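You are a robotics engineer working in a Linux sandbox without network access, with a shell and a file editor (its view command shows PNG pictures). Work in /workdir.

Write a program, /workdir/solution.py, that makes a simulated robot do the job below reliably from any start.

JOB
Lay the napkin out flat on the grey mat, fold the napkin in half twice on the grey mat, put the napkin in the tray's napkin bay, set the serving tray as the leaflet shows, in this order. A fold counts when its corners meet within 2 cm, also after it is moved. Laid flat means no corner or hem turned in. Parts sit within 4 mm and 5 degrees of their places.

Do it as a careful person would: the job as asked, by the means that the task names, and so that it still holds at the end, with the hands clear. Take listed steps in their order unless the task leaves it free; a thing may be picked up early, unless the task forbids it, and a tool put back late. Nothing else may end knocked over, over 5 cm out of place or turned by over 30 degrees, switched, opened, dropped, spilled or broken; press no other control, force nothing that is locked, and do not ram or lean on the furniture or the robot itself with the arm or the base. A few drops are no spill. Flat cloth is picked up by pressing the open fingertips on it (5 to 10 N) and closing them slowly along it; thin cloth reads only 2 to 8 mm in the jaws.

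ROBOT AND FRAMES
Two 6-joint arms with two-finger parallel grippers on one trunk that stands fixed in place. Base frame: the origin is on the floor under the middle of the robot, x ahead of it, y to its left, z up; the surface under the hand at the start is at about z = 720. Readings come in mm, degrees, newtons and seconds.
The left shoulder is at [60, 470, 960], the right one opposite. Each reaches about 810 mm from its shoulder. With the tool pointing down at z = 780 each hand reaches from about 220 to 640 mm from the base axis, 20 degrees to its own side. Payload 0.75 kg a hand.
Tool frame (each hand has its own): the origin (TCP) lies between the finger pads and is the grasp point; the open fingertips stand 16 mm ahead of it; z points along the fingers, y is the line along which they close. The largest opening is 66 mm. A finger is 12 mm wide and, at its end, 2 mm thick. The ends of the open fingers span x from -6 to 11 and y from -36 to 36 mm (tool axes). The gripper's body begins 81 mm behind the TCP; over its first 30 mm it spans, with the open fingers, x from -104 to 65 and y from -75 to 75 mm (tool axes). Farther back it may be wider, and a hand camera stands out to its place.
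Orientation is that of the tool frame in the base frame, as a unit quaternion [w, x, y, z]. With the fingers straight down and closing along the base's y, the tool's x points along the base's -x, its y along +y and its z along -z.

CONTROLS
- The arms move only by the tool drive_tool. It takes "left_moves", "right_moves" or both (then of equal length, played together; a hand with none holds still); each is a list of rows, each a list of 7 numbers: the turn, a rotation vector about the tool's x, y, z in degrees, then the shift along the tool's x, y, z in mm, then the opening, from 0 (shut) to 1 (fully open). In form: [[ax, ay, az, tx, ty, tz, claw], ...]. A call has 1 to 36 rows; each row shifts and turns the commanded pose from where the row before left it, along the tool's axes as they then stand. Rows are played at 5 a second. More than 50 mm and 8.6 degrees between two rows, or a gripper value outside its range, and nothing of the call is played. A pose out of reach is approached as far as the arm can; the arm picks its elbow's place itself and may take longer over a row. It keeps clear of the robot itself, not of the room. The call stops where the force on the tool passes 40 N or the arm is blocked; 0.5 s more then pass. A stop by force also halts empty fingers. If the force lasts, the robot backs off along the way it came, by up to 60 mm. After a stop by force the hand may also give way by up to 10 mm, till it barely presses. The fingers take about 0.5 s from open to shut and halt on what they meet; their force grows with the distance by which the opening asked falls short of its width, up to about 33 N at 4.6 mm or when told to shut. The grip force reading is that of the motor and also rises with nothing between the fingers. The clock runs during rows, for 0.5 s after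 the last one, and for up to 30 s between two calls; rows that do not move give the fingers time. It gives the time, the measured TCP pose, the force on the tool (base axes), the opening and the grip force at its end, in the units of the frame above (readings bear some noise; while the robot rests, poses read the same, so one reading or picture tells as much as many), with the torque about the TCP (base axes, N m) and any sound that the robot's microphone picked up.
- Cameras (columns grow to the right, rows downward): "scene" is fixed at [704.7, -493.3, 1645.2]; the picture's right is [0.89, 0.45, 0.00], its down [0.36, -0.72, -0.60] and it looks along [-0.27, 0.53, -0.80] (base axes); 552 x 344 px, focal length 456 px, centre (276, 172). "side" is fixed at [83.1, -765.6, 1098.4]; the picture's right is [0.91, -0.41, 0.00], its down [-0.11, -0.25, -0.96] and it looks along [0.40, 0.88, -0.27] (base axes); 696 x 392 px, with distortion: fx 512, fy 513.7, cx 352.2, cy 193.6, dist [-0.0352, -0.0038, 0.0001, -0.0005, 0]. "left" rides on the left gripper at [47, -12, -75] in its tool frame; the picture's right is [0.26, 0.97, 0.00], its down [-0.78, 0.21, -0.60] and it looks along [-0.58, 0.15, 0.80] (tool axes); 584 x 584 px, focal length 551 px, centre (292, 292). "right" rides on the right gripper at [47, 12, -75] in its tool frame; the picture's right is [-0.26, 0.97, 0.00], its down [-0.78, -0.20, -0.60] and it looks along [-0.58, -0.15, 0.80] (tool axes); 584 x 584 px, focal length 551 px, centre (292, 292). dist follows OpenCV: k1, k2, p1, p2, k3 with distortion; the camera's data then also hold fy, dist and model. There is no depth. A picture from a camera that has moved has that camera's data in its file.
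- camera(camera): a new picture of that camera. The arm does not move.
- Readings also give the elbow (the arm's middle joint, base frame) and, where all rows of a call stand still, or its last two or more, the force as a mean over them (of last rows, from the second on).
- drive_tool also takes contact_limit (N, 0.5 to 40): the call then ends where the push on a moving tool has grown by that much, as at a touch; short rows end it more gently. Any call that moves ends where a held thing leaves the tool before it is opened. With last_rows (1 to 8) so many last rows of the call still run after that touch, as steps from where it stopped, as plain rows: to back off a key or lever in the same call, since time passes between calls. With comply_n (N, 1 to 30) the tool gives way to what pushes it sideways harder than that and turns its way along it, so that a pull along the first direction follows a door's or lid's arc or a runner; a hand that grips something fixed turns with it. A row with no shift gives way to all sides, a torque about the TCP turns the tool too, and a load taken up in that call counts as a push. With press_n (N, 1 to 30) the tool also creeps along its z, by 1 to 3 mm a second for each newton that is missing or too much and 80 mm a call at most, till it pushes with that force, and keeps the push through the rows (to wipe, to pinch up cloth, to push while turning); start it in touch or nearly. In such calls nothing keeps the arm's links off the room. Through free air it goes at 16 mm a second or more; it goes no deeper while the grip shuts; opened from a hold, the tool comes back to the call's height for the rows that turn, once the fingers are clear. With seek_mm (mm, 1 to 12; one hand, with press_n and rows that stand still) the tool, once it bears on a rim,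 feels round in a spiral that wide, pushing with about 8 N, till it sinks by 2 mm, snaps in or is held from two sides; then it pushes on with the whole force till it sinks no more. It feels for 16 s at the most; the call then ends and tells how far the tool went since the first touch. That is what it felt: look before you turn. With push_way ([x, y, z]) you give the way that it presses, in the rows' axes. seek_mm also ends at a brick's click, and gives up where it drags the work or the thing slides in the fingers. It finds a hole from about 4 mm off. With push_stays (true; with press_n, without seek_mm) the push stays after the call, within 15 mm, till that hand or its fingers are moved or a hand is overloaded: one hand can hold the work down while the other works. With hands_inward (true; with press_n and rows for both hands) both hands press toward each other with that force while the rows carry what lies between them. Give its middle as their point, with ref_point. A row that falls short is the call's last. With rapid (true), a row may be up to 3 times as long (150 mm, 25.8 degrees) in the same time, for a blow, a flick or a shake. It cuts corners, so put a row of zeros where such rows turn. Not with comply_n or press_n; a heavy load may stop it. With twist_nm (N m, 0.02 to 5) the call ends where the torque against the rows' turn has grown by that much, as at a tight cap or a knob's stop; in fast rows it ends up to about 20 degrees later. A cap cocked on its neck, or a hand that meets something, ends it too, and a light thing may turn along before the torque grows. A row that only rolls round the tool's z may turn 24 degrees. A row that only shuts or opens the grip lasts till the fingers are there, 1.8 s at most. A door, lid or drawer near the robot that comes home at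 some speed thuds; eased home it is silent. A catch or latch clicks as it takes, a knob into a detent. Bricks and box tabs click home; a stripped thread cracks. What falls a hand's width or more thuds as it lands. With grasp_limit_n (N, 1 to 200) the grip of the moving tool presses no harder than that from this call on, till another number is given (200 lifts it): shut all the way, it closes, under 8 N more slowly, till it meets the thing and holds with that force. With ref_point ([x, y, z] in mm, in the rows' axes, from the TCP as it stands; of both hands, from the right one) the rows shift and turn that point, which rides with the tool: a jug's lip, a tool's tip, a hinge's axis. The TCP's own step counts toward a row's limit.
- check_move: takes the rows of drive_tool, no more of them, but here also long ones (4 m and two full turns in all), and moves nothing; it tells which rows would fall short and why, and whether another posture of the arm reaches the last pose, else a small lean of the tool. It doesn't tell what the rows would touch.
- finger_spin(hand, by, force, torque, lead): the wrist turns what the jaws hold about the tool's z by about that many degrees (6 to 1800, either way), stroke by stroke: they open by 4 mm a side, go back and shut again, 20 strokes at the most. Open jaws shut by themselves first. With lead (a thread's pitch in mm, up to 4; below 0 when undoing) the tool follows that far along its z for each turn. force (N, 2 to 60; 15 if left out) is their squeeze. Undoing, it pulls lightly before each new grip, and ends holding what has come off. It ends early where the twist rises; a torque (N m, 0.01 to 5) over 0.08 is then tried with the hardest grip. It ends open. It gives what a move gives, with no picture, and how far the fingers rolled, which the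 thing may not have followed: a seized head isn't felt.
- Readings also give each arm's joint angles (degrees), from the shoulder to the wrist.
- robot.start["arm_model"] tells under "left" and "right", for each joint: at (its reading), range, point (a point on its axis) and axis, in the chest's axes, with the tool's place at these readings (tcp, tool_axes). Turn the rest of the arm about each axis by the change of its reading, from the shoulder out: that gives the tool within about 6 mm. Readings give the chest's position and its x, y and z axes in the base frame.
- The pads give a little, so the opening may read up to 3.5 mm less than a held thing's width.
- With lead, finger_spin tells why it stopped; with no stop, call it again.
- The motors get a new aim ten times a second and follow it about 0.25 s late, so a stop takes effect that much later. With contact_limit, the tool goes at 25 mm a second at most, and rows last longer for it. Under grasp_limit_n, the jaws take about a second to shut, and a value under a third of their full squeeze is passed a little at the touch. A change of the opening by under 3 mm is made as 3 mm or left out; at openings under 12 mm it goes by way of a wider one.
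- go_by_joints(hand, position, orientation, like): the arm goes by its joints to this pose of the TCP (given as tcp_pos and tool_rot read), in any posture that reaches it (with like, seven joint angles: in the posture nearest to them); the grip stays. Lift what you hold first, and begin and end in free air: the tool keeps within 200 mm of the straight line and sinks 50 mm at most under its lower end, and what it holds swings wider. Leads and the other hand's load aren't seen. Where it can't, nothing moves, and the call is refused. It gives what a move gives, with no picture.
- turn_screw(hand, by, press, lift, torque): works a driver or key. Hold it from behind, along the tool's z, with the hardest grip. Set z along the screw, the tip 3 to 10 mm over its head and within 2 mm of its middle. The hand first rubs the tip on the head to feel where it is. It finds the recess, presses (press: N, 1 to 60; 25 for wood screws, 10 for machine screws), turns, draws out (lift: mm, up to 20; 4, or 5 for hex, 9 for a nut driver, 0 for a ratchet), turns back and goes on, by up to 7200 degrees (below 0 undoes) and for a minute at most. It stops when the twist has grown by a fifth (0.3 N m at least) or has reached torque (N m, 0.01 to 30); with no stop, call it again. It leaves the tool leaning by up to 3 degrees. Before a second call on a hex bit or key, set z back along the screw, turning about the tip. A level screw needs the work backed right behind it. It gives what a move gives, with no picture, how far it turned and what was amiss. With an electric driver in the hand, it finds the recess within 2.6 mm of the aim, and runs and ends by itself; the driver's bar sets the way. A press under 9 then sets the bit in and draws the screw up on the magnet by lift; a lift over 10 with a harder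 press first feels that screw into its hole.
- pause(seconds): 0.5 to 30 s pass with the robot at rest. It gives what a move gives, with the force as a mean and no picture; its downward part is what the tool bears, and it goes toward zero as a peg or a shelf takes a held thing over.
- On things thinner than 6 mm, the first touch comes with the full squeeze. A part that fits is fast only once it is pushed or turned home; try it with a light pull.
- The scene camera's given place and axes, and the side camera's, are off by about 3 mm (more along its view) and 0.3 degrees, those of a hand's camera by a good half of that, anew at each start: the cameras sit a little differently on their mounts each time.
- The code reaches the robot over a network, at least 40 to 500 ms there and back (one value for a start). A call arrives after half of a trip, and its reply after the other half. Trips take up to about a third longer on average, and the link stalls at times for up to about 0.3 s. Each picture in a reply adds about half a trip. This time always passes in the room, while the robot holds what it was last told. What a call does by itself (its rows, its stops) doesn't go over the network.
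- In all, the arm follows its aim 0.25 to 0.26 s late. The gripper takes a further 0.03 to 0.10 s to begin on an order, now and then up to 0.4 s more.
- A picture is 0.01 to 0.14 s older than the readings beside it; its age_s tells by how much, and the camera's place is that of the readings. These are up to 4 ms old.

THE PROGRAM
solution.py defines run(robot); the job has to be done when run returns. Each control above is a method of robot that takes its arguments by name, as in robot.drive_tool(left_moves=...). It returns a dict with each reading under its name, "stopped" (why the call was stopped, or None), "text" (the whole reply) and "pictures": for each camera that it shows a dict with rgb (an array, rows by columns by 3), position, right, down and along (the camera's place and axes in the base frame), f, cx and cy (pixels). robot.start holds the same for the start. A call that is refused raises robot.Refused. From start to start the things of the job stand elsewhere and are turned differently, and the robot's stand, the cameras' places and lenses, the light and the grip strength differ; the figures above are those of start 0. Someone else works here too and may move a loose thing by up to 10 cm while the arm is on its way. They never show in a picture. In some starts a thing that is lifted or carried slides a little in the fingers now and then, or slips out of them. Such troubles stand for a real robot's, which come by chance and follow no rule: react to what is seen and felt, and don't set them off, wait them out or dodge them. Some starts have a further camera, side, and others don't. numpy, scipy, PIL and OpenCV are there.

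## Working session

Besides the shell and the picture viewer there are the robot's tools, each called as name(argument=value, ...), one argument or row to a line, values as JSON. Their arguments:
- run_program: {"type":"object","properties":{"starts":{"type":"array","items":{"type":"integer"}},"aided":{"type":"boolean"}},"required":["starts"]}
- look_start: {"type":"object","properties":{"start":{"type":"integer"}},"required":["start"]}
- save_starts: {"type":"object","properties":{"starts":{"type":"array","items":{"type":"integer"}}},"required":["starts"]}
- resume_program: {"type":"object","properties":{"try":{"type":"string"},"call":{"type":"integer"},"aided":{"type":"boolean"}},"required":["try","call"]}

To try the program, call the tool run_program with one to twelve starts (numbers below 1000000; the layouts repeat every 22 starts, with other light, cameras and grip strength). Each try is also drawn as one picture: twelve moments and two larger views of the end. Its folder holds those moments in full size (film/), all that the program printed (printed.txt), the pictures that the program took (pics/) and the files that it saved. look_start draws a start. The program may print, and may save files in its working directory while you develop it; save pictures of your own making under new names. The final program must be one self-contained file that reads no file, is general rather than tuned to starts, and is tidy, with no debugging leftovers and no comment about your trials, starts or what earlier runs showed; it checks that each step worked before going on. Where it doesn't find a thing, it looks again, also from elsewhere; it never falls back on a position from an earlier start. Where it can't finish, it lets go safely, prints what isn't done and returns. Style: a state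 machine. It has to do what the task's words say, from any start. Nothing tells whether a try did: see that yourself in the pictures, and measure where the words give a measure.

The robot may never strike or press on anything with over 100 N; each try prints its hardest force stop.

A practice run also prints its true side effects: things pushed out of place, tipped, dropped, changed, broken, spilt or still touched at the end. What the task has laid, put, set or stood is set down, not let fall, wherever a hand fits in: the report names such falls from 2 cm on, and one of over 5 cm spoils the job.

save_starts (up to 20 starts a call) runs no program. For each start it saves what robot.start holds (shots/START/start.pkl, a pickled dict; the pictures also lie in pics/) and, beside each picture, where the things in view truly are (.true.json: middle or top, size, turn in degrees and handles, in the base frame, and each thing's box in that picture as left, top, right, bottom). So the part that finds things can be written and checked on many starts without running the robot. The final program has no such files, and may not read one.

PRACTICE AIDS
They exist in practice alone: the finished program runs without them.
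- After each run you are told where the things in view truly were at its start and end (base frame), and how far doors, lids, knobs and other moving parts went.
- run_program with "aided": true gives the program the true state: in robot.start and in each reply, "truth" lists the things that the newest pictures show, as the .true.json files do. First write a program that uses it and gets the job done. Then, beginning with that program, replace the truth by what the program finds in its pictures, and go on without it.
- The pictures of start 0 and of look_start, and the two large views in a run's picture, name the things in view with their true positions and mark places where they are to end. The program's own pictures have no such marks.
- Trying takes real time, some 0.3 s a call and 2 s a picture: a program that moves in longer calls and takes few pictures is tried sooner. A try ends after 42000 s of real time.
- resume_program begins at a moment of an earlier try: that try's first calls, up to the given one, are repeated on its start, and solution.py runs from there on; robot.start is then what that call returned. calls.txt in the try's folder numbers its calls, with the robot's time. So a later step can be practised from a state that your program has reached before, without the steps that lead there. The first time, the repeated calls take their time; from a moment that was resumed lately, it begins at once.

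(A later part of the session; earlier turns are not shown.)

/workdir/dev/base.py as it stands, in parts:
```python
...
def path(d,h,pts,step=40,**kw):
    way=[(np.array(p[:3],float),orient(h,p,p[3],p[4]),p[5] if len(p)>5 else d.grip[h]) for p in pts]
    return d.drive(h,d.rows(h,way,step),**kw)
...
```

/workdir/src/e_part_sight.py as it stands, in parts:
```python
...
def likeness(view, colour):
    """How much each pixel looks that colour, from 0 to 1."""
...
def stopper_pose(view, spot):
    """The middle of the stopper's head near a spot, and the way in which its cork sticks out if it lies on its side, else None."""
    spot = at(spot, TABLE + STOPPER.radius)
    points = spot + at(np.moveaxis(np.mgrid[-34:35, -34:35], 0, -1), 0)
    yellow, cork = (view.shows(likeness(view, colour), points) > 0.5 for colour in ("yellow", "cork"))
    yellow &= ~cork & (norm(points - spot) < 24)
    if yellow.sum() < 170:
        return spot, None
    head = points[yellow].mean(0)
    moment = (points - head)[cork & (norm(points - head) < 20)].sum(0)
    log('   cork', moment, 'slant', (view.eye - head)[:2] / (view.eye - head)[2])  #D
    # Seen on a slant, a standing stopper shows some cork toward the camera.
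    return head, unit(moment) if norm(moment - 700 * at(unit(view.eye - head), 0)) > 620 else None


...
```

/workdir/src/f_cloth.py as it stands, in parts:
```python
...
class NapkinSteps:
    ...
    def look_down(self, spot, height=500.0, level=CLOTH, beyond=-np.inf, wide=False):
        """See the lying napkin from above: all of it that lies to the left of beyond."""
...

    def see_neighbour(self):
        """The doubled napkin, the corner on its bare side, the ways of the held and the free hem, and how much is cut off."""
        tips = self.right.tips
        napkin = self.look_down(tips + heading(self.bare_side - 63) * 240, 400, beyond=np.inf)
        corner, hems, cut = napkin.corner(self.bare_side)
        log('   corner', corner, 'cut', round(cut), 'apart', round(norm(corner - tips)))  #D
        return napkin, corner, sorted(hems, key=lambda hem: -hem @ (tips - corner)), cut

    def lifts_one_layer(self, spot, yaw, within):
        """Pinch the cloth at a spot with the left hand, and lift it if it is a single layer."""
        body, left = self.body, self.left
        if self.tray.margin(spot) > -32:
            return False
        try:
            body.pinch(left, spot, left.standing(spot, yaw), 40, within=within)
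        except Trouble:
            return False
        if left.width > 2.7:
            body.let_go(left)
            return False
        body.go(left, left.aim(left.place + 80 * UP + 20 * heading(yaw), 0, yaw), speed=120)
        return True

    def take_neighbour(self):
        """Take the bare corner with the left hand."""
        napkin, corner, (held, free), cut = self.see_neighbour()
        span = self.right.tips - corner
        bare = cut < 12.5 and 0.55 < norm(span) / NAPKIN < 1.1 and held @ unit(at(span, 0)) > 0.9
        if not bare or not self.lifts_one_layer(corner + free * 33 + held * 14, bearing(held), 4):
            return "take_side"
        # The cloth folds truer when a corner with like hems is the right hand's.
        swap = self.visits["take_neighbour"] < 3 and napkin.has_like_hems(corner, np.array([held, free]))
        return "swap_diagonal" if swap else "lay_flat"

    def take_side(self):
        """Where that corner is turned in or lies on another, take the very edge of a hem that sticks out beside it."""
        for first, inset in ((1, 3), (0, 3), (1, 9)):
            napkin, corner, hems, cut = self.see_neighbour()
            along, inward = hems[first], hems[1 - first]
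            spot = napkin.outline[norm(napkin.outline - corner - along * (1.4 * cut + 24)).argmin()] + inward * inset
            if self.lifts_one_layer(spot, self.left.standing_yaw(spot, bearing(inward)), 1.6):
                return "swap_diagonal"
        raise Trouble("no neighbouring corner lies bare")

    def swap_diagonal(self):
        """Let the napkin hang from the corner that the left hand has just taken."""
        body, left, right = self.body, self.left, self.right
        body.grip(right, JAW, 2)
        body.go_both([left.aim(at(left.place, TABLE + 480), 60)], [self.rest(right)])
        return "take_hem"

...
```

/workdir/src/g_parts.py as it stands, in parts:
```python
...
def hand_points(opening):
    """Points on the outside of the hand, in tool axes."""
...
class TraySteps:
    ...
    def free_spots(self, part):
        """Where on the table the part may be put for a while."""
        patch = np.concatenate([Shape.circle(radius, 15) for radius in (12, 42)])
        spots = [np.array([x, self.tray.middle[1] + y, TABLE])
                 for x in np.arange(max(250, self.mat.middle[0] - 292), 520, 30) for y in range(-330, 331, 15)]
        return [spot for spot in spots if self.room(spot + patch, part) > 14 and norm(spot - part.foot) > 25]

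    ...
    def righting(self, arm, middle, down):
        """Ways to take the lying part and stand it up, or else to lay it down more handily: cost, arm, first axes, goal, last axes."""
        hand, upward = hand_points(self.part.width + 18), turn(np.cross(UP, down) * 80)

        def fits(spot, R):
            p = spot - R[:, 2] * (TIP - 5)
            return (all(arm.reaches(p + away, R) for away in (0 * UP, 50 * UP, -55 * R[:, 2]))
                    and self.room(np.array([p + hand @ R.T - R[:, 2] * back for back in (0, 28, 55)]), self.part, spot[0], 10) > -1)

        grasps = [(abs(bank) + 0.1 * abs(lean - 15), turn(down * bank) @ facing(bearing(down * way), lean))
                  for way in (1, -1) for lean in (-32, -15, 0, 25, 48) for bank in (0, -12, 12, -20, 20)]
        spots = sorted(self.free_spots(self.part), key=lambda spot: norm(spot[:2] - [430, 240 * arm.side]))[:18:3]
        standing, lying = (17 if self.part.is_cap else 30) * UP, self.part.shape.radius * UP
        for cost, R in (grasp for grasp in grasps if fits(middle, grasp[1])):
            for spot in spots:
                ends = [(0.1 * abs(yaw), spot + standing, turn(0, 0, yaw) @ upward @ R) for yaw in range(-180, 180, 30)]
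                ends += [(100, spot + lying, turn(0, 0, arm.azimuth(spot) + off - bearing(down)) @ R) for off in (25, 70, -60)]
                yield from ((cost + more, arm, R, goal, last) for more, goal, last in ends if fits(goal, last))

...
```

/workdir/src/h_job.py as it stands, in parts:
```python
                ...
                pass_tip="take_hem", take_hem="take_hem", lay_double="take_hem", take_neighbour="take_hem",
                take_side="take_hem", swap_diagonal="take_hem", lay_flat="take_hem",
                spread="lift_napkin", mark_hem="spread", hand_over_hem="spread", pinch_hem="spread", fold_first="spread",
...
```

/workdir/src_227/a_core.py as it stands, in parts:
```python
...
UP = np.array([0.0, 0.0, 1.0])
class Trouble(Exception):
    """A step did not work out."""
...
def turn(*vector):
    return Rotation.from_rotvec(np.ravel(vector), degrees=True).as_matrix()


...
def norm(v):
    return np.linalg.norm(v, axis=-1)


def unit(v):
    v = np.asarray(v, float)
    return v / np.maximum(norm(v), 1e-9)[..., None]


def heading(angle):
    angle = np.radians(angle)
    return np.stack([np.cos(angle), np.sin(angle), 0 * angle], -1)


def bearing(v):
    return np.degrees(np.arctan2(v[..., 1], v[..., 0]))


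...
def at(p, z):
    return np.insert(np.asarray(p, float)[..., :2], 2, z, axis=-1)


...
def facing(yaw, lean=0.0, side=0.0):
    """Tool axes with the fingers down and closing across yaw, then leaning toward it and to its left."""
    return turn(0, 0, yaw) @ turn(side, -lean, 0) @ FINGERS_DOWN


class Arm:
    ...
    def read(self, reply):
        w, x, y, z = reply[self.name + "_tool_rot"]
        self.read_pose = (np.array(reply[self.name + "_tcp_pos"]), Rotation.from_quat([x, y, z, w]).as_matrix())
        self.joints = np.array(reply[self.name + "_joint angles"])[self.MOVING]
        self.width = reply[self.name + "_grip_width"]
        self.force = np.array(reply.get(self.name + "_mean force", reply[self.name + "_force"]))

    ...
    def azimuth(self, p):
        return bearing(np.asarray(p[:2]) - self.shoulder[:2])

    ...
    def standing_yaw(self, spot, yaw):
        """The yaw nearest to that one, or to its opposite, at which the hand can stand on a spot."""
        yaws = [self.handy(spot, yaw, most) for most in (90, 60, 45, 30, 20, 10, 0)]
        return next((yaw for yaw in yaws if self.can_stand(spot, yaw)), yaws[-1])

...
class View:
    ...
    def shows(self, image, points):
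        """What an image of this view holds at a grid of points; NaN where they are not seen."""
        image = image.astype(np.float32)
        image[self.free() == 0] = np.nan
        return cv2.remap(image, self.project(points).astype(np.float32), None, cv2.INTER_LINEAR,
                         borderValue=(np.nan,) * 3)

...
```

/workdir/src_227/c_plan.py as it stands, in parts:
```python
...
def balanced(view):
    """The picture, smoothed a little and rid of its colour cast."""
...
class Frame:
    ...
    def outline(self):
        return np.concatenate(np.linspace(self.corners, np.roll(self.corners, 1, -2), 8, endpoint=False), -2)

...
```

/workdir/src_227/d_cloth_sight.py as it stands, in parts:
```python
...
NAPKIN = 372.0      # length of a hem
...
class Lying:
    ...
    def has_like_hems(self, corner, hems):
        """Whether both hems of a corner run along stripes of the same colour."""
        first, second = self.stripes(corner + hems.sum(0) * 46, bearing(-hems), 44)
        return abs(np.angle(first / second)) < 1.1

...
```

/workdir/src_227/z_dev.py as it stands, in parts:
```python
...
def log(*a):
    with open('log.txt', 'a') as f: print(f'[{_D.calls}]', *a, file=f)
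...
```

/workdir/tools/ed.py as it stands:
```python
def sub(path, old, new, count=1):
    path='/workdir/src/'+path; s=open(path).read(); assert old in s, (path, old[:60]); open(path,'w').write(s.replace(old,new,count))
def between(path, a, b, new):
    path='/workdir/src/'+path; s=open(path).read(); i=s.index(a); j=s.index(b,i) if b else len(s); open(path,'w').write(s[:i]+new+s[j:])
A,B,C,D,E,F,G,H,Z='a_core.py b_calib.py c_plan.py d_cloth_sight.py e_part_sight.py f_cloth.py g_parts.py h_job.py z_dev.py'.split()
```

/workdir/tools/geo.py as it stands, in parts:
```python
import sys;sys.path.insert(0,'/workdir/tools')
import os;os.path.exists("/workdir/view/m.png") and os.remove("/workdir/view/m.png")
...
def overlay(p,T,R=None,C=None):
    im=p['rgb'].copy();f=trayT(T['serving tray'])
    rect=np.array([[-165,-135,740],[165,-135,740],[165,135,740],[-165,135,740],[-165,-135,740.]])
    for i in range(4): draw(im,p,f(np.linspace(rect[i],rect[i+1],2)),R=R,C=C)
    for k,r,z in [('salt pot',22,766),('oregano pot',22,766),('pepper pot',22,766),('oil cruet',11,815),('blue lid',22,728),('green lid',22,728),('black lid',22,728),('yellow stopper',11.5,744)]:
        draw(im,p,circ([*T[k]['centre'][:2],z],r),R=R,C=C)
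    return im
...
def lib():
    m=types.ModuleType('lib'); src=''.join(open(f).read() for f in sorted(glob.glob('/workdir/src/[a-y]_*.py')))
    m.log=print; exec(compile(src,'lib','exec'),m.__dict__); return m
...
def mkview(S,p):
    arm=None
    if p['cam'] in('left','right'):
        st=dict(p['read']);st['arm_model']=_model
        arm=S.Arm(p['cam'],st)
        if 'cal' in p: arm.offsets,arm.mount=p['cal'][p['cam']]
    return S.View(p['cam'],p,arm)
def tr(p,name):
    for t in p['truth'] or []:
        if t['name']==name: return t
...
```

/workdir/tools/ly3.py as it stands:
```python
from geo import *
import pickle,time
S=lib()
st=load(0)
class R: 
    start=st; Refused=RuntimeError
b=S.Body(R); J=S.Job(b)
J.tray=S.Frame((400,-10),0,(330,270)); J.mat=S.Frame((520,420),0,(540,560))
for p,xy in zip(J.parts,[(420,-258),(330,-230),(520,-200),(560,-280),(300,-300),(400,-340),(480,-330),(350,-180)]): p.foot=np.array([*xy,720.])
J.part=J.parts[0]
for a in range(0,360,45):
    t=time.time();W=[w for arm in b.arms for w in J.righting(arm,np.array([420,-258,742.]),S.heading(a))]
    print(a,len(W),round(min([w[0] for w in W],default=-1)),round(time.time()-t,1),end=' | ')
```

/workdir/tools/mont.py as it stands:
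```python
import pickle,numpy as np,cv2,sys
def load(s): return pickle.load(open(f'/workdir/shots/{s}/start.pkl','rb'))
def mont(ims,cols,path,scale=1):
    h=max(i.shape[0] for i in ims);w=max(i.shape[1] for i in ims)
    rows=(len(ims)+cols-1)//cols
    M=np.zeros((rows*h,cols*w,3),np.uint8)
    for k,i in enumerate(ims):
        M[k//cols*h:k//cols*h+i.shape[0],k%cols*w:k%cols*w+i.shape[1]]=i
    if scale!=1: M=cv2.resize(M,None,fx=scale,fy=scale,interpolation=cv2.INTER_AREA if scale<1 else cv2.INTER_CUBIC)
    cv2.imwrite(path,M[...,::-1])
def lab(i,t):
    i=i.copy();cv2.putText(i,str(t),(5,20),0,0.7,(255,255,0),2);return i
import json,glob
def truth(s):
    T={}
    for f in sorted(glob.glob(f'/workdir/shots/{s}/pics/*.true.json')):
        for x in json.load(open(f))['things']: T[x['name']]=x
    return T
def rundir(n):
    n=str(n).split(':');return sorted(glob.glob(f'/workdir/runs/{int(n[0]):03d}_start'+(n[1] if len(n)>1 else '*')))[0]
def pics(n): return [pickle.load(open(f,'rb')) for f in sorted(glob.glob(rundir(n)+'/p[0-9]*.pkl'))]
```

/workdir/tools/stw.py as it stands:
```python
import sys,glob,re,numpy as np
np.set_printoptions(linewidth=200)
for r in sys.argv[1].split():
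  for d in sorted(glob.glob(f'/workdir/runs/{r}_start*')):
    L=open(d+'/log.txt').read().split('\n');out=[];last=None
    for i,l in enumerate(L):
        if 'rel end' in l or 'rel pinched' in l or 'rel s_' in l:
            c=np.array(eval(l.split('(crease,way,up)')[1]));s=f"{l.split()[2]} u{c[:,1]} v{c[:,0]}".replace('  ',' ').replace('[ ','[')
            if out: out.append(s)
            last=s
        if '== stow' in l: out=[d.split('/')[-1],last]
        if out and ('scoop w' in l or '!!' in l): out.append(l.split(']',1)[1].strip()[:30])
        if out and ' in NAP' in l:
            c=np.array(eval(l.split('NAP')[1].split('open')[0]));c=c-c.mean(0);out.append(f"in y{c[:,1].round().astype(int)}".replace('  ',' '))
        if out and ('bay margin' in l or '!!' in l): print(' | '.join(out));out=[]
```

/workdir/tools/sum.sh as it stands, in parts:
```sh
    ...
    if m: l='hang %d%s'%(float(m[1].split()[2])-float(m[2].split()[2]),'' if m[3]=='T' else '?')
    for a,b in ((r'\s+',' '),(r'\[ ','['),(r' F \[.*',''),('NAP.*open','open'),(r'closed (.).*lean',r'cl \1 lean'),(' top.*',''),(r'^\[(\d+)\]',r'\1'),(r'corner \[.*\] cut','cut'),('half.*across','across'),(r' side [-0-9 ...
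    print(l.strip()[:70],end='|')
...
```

View /workdir/view/m.png

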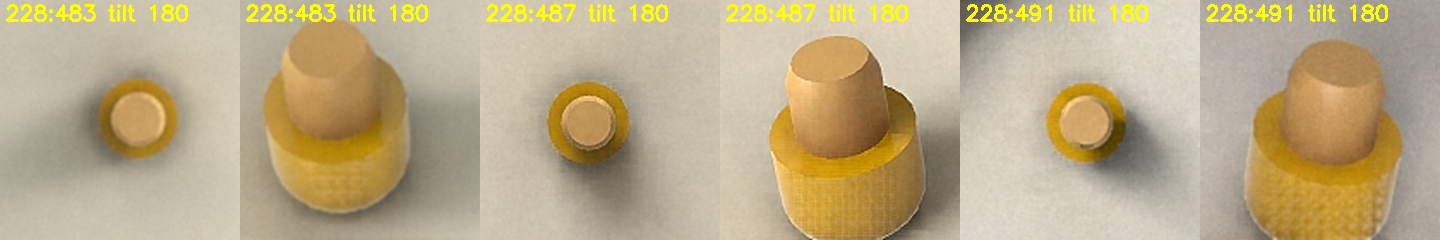

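```bash
cd /workdir; python3 tools/nb2.py 228; grep -E "corner \[| pinch |hang NAP|== |STOP" runs/228_start366/log.txt | sed -E 's/NAP.*open/open/; s/ real=[0-9]+//; s/ F \[.*//' | cut -c1-110 | sed -n 4,44p; grep -h "GAP" runs/228_start{355,420,377,361,430,398}/log.txt | cut -c1-150;  python3 tools/stw.py 228 | sed -E 's/ v\[[^]]*\]//g; s/_start/:/; s/ +/ /g' | cut -c1-150
```

```text
228 355 0  A0T1 -37 221 27 58 161 103 | -194 135 -56 114 | 6 ok
228 355 1 F A2T3 -16 256 62 14 155 46 | -137 172 -125 88 | 23 ok
228 361 0  A0T1 -6 219 30 64 217 61 | -189 135 -53 143 | 5 ok
228 364 0  A0T1 10 212 53 66 177 88 | -180 149 -24 118 | 4 ok
228 366 0  A0T1 -34 122 79 60 123 60 | -153 64 -44 70 | 5 ok
228 366 1  A1T2 -27 159 64 1 228 39 | -160 86 -183 148 | 27 ok
228 366 2  A2T3 -3 179 82 23 204 28 | -145 111 -169 143 | 19 ok
228 377 0  A0T1 12 213 24 63 107 217 | -179 106 89 121 | 5 ok
228 377 1 F A2T3 5 268 63 10 247 90 | -124 188 -91 167 | 5 ok
228 398 0  A0T1 10 221 27 60 207 56 | -196 129 -65 143 | 4 ok
228 408 0  A0T1 -9 227 31 65 189 51 | -186 131 -52 122 | 4 ok
228 408 1  A2T3 0 233 90 8 150 193 | -111 113 -19 36 | 5 ok
228 420 0  A0T1 -29 221 31 57 201 51 | -194 116 -74 136 | 4 ok
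228 420 1 F A0T1 18 253 76 36 183 269 | -114 162 73 100 | 25 ok
228 430 0  A0T1 -31 201 49 65 209 44 | -175 139 -58 159 | 4 ok
[39] == take_hem t=83.2
[46]    hang open 0.09 top 1480.0 gaps [311, 169, 133, 318, 427, 54]
[52] == lay_double t=105.5
[58] == take_neighbour t=126.1
[60]    corner [349.8 293.9 721. ] cut 5 apart 264
[66]    pinch [385.1 287.7 721.9] tips [ 0.8 -0.7 -0.1] w 3.0
[68] == take_side t=149.3
[70]    corner [349.2 299.3 721. ] cut 7 apart 266
[76]    pinch [382.5 295.  722. ] tips [-0.5  1.1  0. ] w 2.3
[77] == swap_diagonal t=170.7
[79] == take_hem t=176.1
[86]    hang open 0.15 top 1475.0 gaps [309, 316, 171, 198, 43, 455]
[92] == lay_double t=199.7
[99] == take_neighbour t=222.6
[101]    corner [324.4 316.4 721. ] cut 27 apart 287
[101] == take_side t=225.6
[103]    corner [324.4 316.3 721. ] cut 27 apart 287
[109]    pinch [365.3 335.3 721.7] tips [2.  2.7 0. ] w 3.9
[113]    corner [312.2 311.1 721. ] cut 26 apart 287
[119]    pinch [344.7 259.4 722.2] tips [-1.5 -0.2 -0.1] w 1.6
[120] == swap_diagonal t=265.5
[122] == take_hem t=270.6
[129]    hang open 0.08 top 1473.0 gaps [153, 317, 300, 174, 458, 37]
[135] == lay_double t=291.9
[142] == take_neighbour t=315.6
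[144]    corner [357.9 339.8 721. ] cut 19 apart 293
[144] == take_side t=318.6
[146]    corner [369.3 351.1 721. ] cut 10 apart 298
[152]    STOP drive_tool stopped in row 10 (left hand): the held thing left the tool; the commanded pose is no
[153]    pinch [406.2 347.  721.8] tips [0.6 1.  0.3] w 1.6
[154] == swap_diagonal t=336.7
[156] == take_hem t=342.1
[163]    hang open 0.12 top 1476.0 gaps [337, 312, 92, 154, 133, 400]
[163] == hang_up t=353.6
[170]    hang open 0.12 top 1411.0 gaps [337, 313, 92, 153, 133, 401]
[177]    hang open 0.12 top 1527.0 gaps [336, 312, 92, 154, 133, 400]
[177] == pass_tip t=380.8
[186] == take_hem t=399.5
[186] == hang_up t=399.5
[193]    hang open 0.11 top 1576.0 gaps [161, 172, 275, 306, 103, 443]
[193] == pass_tip t=411.6
[273]    GAP 19 true 13 bare [0.2 5. ] hid [18.2  0. ] sizes [190. 184.] fit 0.96
[325]    GAP 18 true 6 bare [0. 3.] hid [18.2  0. ] sizes [190. 187.] fit 0.96
[291]    GAP 32 true 31 bare [27.2  3.2] hid [5. 0.] sizes [192. 184.] fit 0.89
[353]    GAP 8 true 13 bare [4. 6.] hid [2. 0.] sizes [187. 179.] fit 0.93
[388]    GAP 8 true 12 bare [4. 6.] hid [2. 0.] sizes [186. 181.] fit 0.93
[412]    GAP 8 true 12 bare [4. 6.] hid [2. 0.] sizes [185. 183.] fit 0.93
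[378]    GAP 20 true 19 bare [ 4. 18.] hid [4. 0.] sizes [190. 192.] fit 0.94
[430]    GAP 15 true 15 bare [ 5. 12.] hid [4. 0.] sizes [193. 193.] fit 0.95
[293]    GAP 22 true 20 bare [3. 1.] hid [18.2  6.6] sizes [191. 192.] fit 0.97
228:355 | end u[0 -5 3 2] | scoop w 2.6 [1.3 5.2 1.7] | pinched u[0 -5 3 2] | in y[ 1 -2 1 1] | end u[0 -2 0 2]
228:361 | end u[3 -4 -2 3] | scoop w 0.0 [0.6 4.1 2. ] | !! stow the fingers did not ge
228:361 | end u[4 -4 -3 3] | scoop w 1.4 [ 2.2 11. 2. ] | !! stow the fingers did not ge
228:361 | end u[3 -3 -3 3] | scoop w 2.9 [ 1.6 19.4 -2. ] | pinched u[3 -4 -3 4] | in y[ 3 -3 -2 3] | end u[3 -3 -2 3]
228:430 | end u[1 -10 2 7] | scoop w 2.6 [1.4 4.3 1.6] | pinched u[1 -10 2 7] | in y[ 0 -7 1 6] | end u[1 -7 0 6]
```

```bash
cd /workdir; python3 - <<'E'
import sys;sys.path.insert(0,'/workdir/tools')
from ed import *
between(F,'    def see_neighbour(self):','    def lifts_one_layer','')
between(F,'    def take_neighbour(self):','    def swap_diagonal(self):','''    def take_neighbour(self):
        """Take the bare corner with the left hand; where it is turned in or lies on another, take the very edge of a hem beside it."""
        left, tips = self.left, self.right.tips
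        for attempt in range(3):
            napkin = self.look_down(tips + heading(self.bare_side - 63) * 240, 400, beyond=np.inf)
            corner, hems, cut = napkin.corner(self.bare_side)
            held, free = hems[np.argsort(hems @ (corner - tips))]
            log('   corner', corner, 'cut', round(cut), 'apart', round(norm(corner - tips)))  #D
            bare = cut < 12.5 and 0.55 < norm(tips - corner) / NAPKIN < 1.1 and held @ unit(at(tips - corner, 0)) > 0.9
            along, inward = (held, free) if attempt == 1 + bare else (free, held)
            inset, within = (13, 4) if bare and not attempt else (4, 1.6)
            spot = napkin.outline[norm(napkin.outline - corner - along * (1.4 * cut + 26)).argmin()] + inward * inset
            if self.lifts_one_layer(spot, bearing(held) if along is free else left.standing_yaw(spot, bearing(free)), within):
                # The cloth folds truer when a corner with like hems is the right hand's.
                suits = bare and along is free and (self.visits["take_neighbour"] > 2 or not napkin.has_like_hems(corner, hems))
                return "lay_flat" if suits else "swap_diagonal"
        raise Trouble("no neighbouring corner lies bare")

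''')
sub(H,'''take_side="take_hem", ''','')
sub(E,'''    """The middle of the stopper's head near a spot, and the way in which its cork sticks out if it lies on its side, else None."""''','''    """The middle of the stopper's head near a spot, and the way in which its cork sticks out if it has toppled, else None."""''')
sub(E,'''    moment = (points - head)[cork & (norm(points - head) < 20)].sum(0)
''','''    cork &= norm(points - head) < 20
    moment = (points - head)[cork].sum(0)
    if cork.sum() > 70 and cork[norm(points - head) < 3].mean() > 0.7:
        return head - UP, UP
''')
sub(G,'''        hand, upward = hand_points(self.part.width + 18), turn(np.cross(UP, down) * 80)
''','''        hand, upward, on_head = hand_points(self.part.width + 18), turn(np.cross(UP, down) * 80), down[2] > 0.5
''')
between(G,'''        grasps = [(abs(bank)''','''        spots = sorted(self.free_spots(self.part)''','''        along = arm.azimuth(middle) if on_head else bearing(down)
        grasps = [(abs(bank) + 0.1 * abs(lean - 15), turn(down * bank) @ facing(yaw, lean))
                  for yaw in (along, along + 180) for lean in (-32, -15, 0, 25, 48) for bank in (0, -12, 12, -20, 20)]
''')
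between(G,'''                ends = [(0.1 * abs(yaw)''','''                yield from''','''                if on_head:
                    ends = [(100, spot + lying, turn(0, 0, yaw) @ turn(R[:, 1] * pitch) @ R) for yaw in range(-180, 180, 30) for pitch in (82, -82)]
                else:
                    ends = [(0.1 * abs(yaw), spot + standing, turn(0, 0, yaw) @ upward @ R) for yaw in range(-180, 180, 30)]
                    ends += [(100, spot + lying, turn(0, 0, arm.azimuth(spot) + off - along) @ R) for off in (25, 70, -60)]
''')
E
cd tools; cat > ly5.py <<'E'
from geo import *
S=lib();S.log=lambda *a:None
import glob,collections
C=collections.Counter()
for d in sorted(glob.glob('/workdir/runs/22[3-8]_start*')):
    a=d.split('/')[-1].replace('_start',':')
    if 'cork' not in open(d+'/log.txt').read(): continue
    for p in [p for p in pics(a) if p['tag'].startswith('cork')][:4]:
        t=tr(p,'yellow stopper')
        if not t: continue
        h,w=S.stopper_pose(mkview(S,p),np.array(t['centre']))
        C[(t.get('tilt'),'stand' if w is None else 'head' if w[2]>.5 else 'side')]+=1
print(C)
E
python3 ly5.py; cat >> ly3.py <<'E'
J.part=J.parts[-1];print()
for xy in ((350,-180),(614,-210),(309,-181),(470,-260)):
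    J.part.foot=np.array([*xy,720.]);t=time.time();W=[w for arm in b.arms for w in J.righting(arm,np.array([*xy,730.3]),S.UP)]
    print(xy,len(W),round(time.time()-t,1),end=' | ')
E
python3 ly3.py | tail -1; cd ..; awk '/def pinch_middle/,/def take_edge/' src/f_cloth.py | grep -v "#D$"
```

```text
Counter({(0, 'stand'): 16, (93, 'side'): 13, (180, 'stand'): 7, (66, 'side'): 4})
(350, -180) 2 0.4 | (614, -210) 0 0.2 | (309, -181) 2 0.2 | (470, -260) 0 0.2 |     def pinch_middle(self, spot, R, cloth, probes):
        """Pinch so much cloth close by a spot on the middle line, which has a red stripe on one side and a light one on the other.

        The stripes are read at each probe: a way toward the far hem, a distance along it and about the length of cloth up to there.
        """
        body, left = self.body, self.left
        body.go(left, (spot - R[:, 2] * TIP + 50 * UP, R, JAW), speed=180)
        view, red = body.view(left), CHECK / 4 if self.red_hems["far"] else -CHECK / 4
        lines = [run - length + wrap(red_stripe(view, spot + way * run + UP, way) + length - red, CHECK) for way, run, length in probes]
        ridge = lines[-1] - lines[0]
        spot = at(spot + unit(sum(way for way, _, _ in probes)) * (np.mean(lines) + 2), self.level)
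        body.pinch(left, spot, R, max(cloth - ridge + (CHECK if ridge > 26 else 0), 14), within=1.5)
        self.level = left.tips[2]

    def mark_hem(self):
        """Pinch a crease into the middle of the left hem, so that it bends just there when the right one is raised."""
        body, left, corners = self.body, self.left, self.flat.corners()[0]
        self.crease, self.level = unit(corners[2:].mean(0) - corners[:2].mean(0)), CLOTH
        yaw, spot = bearing(self.crease), corners[2:].mean(0) - self.crease * 18
        # Each hem halves a stripe, and the opposite hem one of the other colour.
        for first, second, way in (("left", "right", yaw), ("far", "near", yaw - 90)):
            ends = [self.flat.extent(corners.mean(0) + heading(out) * 125, out)[1] for out in (way, way + 180)]
            self.red_hems[first] = abs(wrap(ends[0], CHECK)) < abs(wrap(ends[1], CHECK))
            self.red_hems[second] = not self.red_hems[first]
            if abs(wrap(ends[0] - ends[1], CHECK)) < 4:
                raise Trouble("a hem is turned in")
        self.turned_round = self.red_hems["left"] != self.red_hems["far"] and not self.turned_round
        if self.turned_round:
            self.wanted = corners[3]
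            return "lift_napkin"
        if left.can_stand(spot, yaw):
            self.pinch_middle(spot, left.standing(spot, yaw), 36, [(heading(yaw - 90), 0, 0)])
            body.let_go(left)
        return "hand_over_hem"

    def hand_over_hem(self):
        """Pinch the middle of the right hem and give it, doubled, to the right hand."""
        body, left, right, crease = self.body, self.left, self.right, self.crease
        yaw, spot = bearing(crease), self.flat.corners()[0][:2].mean(0) + crease * 14
        self.pinch_middle(spot, left.standing(spot, yaw - 180, 15), 40, [(heading(yaw - 90), 0, 0)])
        meeting = next(p for p in spot - np.outer(range(4, 500, 2), crease) if norm((p - right.shoulder)[:2]) < 766)
        raised, R = at(meeting, TABLE + 210), left.pose[1]
        grip, level, _ = right.pointing(raised - 22 * UP, yaw, 76)
        body.go_both([left.poised(at(spot, TABLE + 105), R), left.poised(at(spot, raised[2]), R), left.poised(raised, facing(yaw - 180, 35))],
                     [(grip - level[:, 2] * gap, level, JAW) for gap in (170, 140, 100)], speed=110)
        body.settle(left, raised - left.pose[1][:, 2] * TIP, tries=1)
        self.close_on(right, left.tips - 20 * UP - level[:, 2] * 3, level, level[:, 2] * 85)
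        body.grip(left, 40, 2)
        body.go(left, (left.place + crease * 40 + 60 * UP, None, JAW))
        return "pinch_hem"

    def pinch_hem(self):
        """Pinch the middle of the left hem too; a pleat in it is first drawn out by a corner."""
        left, right = self.left, self.right
        for pulls in range(4):
            napkin = self.look_down(right.tips + self.crease * 250, beyond=right.tips[1] + 220)
            hem = napkin.hem(bearing(self.crease))
            lack, middle = NAPKIN - len(hem), len(hem) // 2
            if lack > 150:
                break
            if -16 < lack < 32:
                ways = unit(hem[[middle - 50, middle + 10]] - hem[[middle - 10, middle + 50]])
                across = unit(ways.sum(0))
                spot = hem[middle] + np.cross(across, UP) * 17
                probes = [(way, side * 32, side * (39 + 0.35 * lack)) for way, side in zip(ways, (1, -1))]
                self.pinch_middle(spot, left.standing(spot, bearing(across) + 90), 38, probes)
                return "fold_first"
            outs = unit(hem[[0, -1]] - hem[[-1, 0]])
            spots = np.array([hem[end * 34] + np.cross(unit(hem[end] - hem[end * 70]), UP) * 30 * end for end in (1, -1)])
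            goals = spots + (outs + self.crease * 0.3) * (lack + 25)
            free = np.flatnonzero(self.pressable(spots) & self.pressable(goals))
            if pulls == 3 or lack < 0 or not len(free):
                break
            end = free[pulls % len(free)]
            self.body.slide(left, spots[end], goals[end])
        raise Trouble("the left hem does not lie open")

    def fold_first(self):
        """Lift the napkin by the line between the hands and draw it down taut, so that the halves lie on each other."""
        body, left, right = self.body, self.left, self.right
        far, near = right.within_reach(min(595, self.tray.middle[0] + 212), 762), right.within_reach(336, 712)
        way, span, rise = unit(near - far), NAPKIN - 55, 10
        crease = np.cross(way, UP)
        R = turn(0, 0, wrap(bearing(crease) - bearing(left.pose[1][:, 1]) + 90, 180)) @ left.pose[1]

        def pair(share, height):
            grip = at(far + (near - far) * share, TABLE + height)
            lean = np.interp(height, (36, 58, 84), (48, 58, 72))
            ahead = span + TIP * np.sin(np.radians(lean))
            return left.poised(grip + crease * ahead + rise * UP, R), right.pointing(grip, bearing(crease), lean)

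        level = right.tips + unit(at(left.tips - right.tips, 0)) * span + rise * UP
        body.go(left, left.poised(level, left.pose[1]), speed=130)
        body.go_both([left.poised(at(level, TABLE + 205 + rise), left.pose[1]), pair(0.0, 205)[0]],
                     [right.pointing(at(right.place, TABLE + 205), bearing(self.crease), 72), pair(0.0, 205)[1]], speed=130)
        body.wait(1.0)
        keys = (0.03, 172), (0.18, 156), (0.42, 136), (0.62, 102), (0.8, 62), (0.93, 40), (1.0, 36)
        body.go_both(*zip(*[pair(*key) for key in keys]), speed=100)
        if not left.holds or not right.holds:
            raise Trouble("the napkin slipped from a hand")
        body.grip(right, 30, 2)
        body.go(right, *[(right.place - crease * back + up * UP, right.pose[1], None) for back, up in ((34, 4), (48, 75))], speed=130)
        body.go(right, self.rest(right), speed=230)
        body.go(left, left.poised(at(left.tips + way * 20, TABLE + 16), left.pose[1]), speed=80)
        body.let_go(left, way * 15)
        self.napkin_place, self.napkin_yaw = near + crease * NAPKIN / 2 - way * NAPKIN / 4, bearing(-way)
        return "settle_strip"

    def look_at_folded(self, size):
        """See the folded napkin, whose frame has its x axis pointing away from the last fold, and check its size."""
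        napkin = self.look_down(self.napkin_place, 480, wide=size[1] > 300)
        frame = napkin.align(self.napkin_yaw)
        self.napkin_yaw, self.wanted = frame.yaw, frame.corners[2]
        if np.abs(frame.size - size).max() > 40:
            raise Trouble("the fold is not straight")
        return napkin

    def strip_room(self, frame):
        """How much room is to spare, at the tightest place, for folding the strip where it lies."""
        shoulder = at(self.left.shoulder, TABLE)
        return np.min([self.clearance(frame.outline) - 6, -self.tray.margin(frame.place(45, -NAPKIN / 2)) - 62,
                       568 - norm(frame.place(45, -NAPKIN / 2 - 150) - shoulder),
                       625 - norm(frame.place(45, NAPKIN / 2 + 120) - shoulder), frame.place(-NAPKIN / 4, 150)[..., 0] - 310], 0)

    def settle_strip(self):
        """Slide the folded strip wholly onto the mat, to where the hand can fold it."""
        for _ in range(5):
            self.strip = self.look_at_folded((NAPKIN / 2, NAPKIN))
            if self.strip_room(self.strip.frame) > 0:
                return "check_strip"
            self.shift(self.strip, (NAPKIN / 2, NAPKIN), lambda frame: -2 * np.minimum(self.strip_room(frame), 22))
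        raise Trouble("the folded strip cannot be brought onto the mat")

    def look_at_layers(self, napkin, side, hems):
        left, frame = self.left, napkin.frame
        self.body.go(left, left.overlooking(frame.place(*(frame.size / 2 - 15) * [1, side]), 250, ANY_ROLL), speed=230)
        return Layers(self.body.view(left), napkin, side, [self.red_hems[hem] for hem in hems])

    def check_gap(self, gap, spare=0.0):
        """The corners must meet with a margin for what is not seen; the margin is given up as time runs on."""
        if gap > O(_D.state, np.interp(self.body.time, (PATIENCE / 2, PATIENCE), (17, 24)) + spare):
            raise Trouble(f"the corners of the fold lie {gap:.0f} mm apart")

    def hidden_lack(self, frame):
        """How far the strip's under half falls short at the left end, by how much of it stands up along the crease."""
        left, spot = self.left, frame.place(12 - frame.size[0] / 2, frame.size[1] / 2 - 10)
        stop = left.sighting(spot + heading(frame.yaw + 150) * 139 + 98 * UP, spot)
        if not stop or stop[0][2] < TABLE + 35:
            return 0.0
        self.body.go(left, (stop[0] + 60 * UP, stop[1], JAW), stop, speed=230)
        width = under_stripe(self.body.view(left), frame, self.red_hems["near"])
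        self.body.go(left, (stop[0] + 90 * UP, None, JAW))
        return np.interp(width, (6, 16, 19), (0, 9, 20))

    def check_strip(self):
        """Check that the corners meet at both ends of the strip."""
        frame, self.strip_ends = self.strip.frame, {}
        for hem, side in (("right", -1), ("left", 1)):
            layers = self.look_at_layers(self.strip, side, ("far", hem))
            width = self.strip.extent(frame.place(*(frame.size / 2 - 56) * [1, side]), frame.yaw)[0]
            if width + 0.5 * layers.bare[0] < 174 and self.visits["check_strip"] < 4:
                # The crease has flopped back onto the strip.
                self.body.wipe(self.left, frame.place(frame.size[0] / 2 + 180 - 2 * width, side * 160, CLOTH), -heading(frame.yaw), 25)
                return "settle_strip"
            across = layers.bare[0]
            if across <= 3:
                across = -max(2 * width - NAPKIN, 2 * (178 - width), self.hidden_lack(frame) if hem == "left" else 0)
            self.strip_ends[hem] = layers.corner, np.array([layers.bare[1], across])
            self.check_gap(np.hypot(layers.bare[1], max(abs(across), 2 * width - NAPKIN)))
        return "take_end"

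    def take_edge(self, spot, way, inward, depth, slant, least, back=0.0):
```

```bash
cd /workdir; python3 - <<'E'
import sys;sys.path.insert(0,'/workdir/tools')
from ed import *
sub(G,'for pitch in (82, -82)]','for pitch in (70, -70)]')
E
cd tools; python3 ly3.py | tail -1; echo; cat > ly6.py <<'E'
from geo import *
S=lib();S.log=lambda *a:None
for a in ('228:483','228:487','228:491','227:352','227:369','227:372','227:353'):
    p=[p for p in pics(a) if p['tag'].startswith('cork')][-1]
    t=tr(p,'yellow stopper');v=mkview(S,p)
    spot=S.at(np.array(t['centre']),731.3);points = spot + S.at(np.moveaxis(np.mgrid[-34:35, -34:35], 0, -1), 0)
    y,c=(v.shows(S.likeness(v,k),points)>0.5 for k in('yellow','cork'))
    near=S.norm(points-spot)<24; h=points[(y|c)&near].mean(0); r=S.norm(points-h)
    rgb=v.shows(S.balanced(v),points);rgb=rgb/(rgb.sum(-1,keepdims=True)+20)
    print(a,t.get('tilt'),(y&~c&near).sum(),(c&near).sum(),rgb[r<3].mean(0),rgb[(r>8.5)&(r<10)].mean(0))
E
python3 ly6.py
```

```text
(350, -180) 10 0.4 | (614, -210) 2 0.2 | (309, -181) 6 0.2 | (470, -260) 1 0.3 | 
228:483 180 205 4 [0.41 0.33 0.22] [0.47 0.36 0.11]
228:487 180 243 20 [0.41 0.33 0.22] [0.49 0.37 0.07]
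228:491 180 232 26 [0.41 0.33 0.22] [0.5  0.39 0.04]
227:352 0 393 0 [0.51 0.4  0.02] [0.46 0.37 0.1 ]
227:369 0 407 0 [0.5  0.4  0.04] [0.46 0.37 0.12]
227:372 0 382 0 [0.52 0.42 0.02] [0.45 0.38 0.13]
227:353 0 381 0 [0.5  0.4  0.05] [0.45 0.37 0.13]
```

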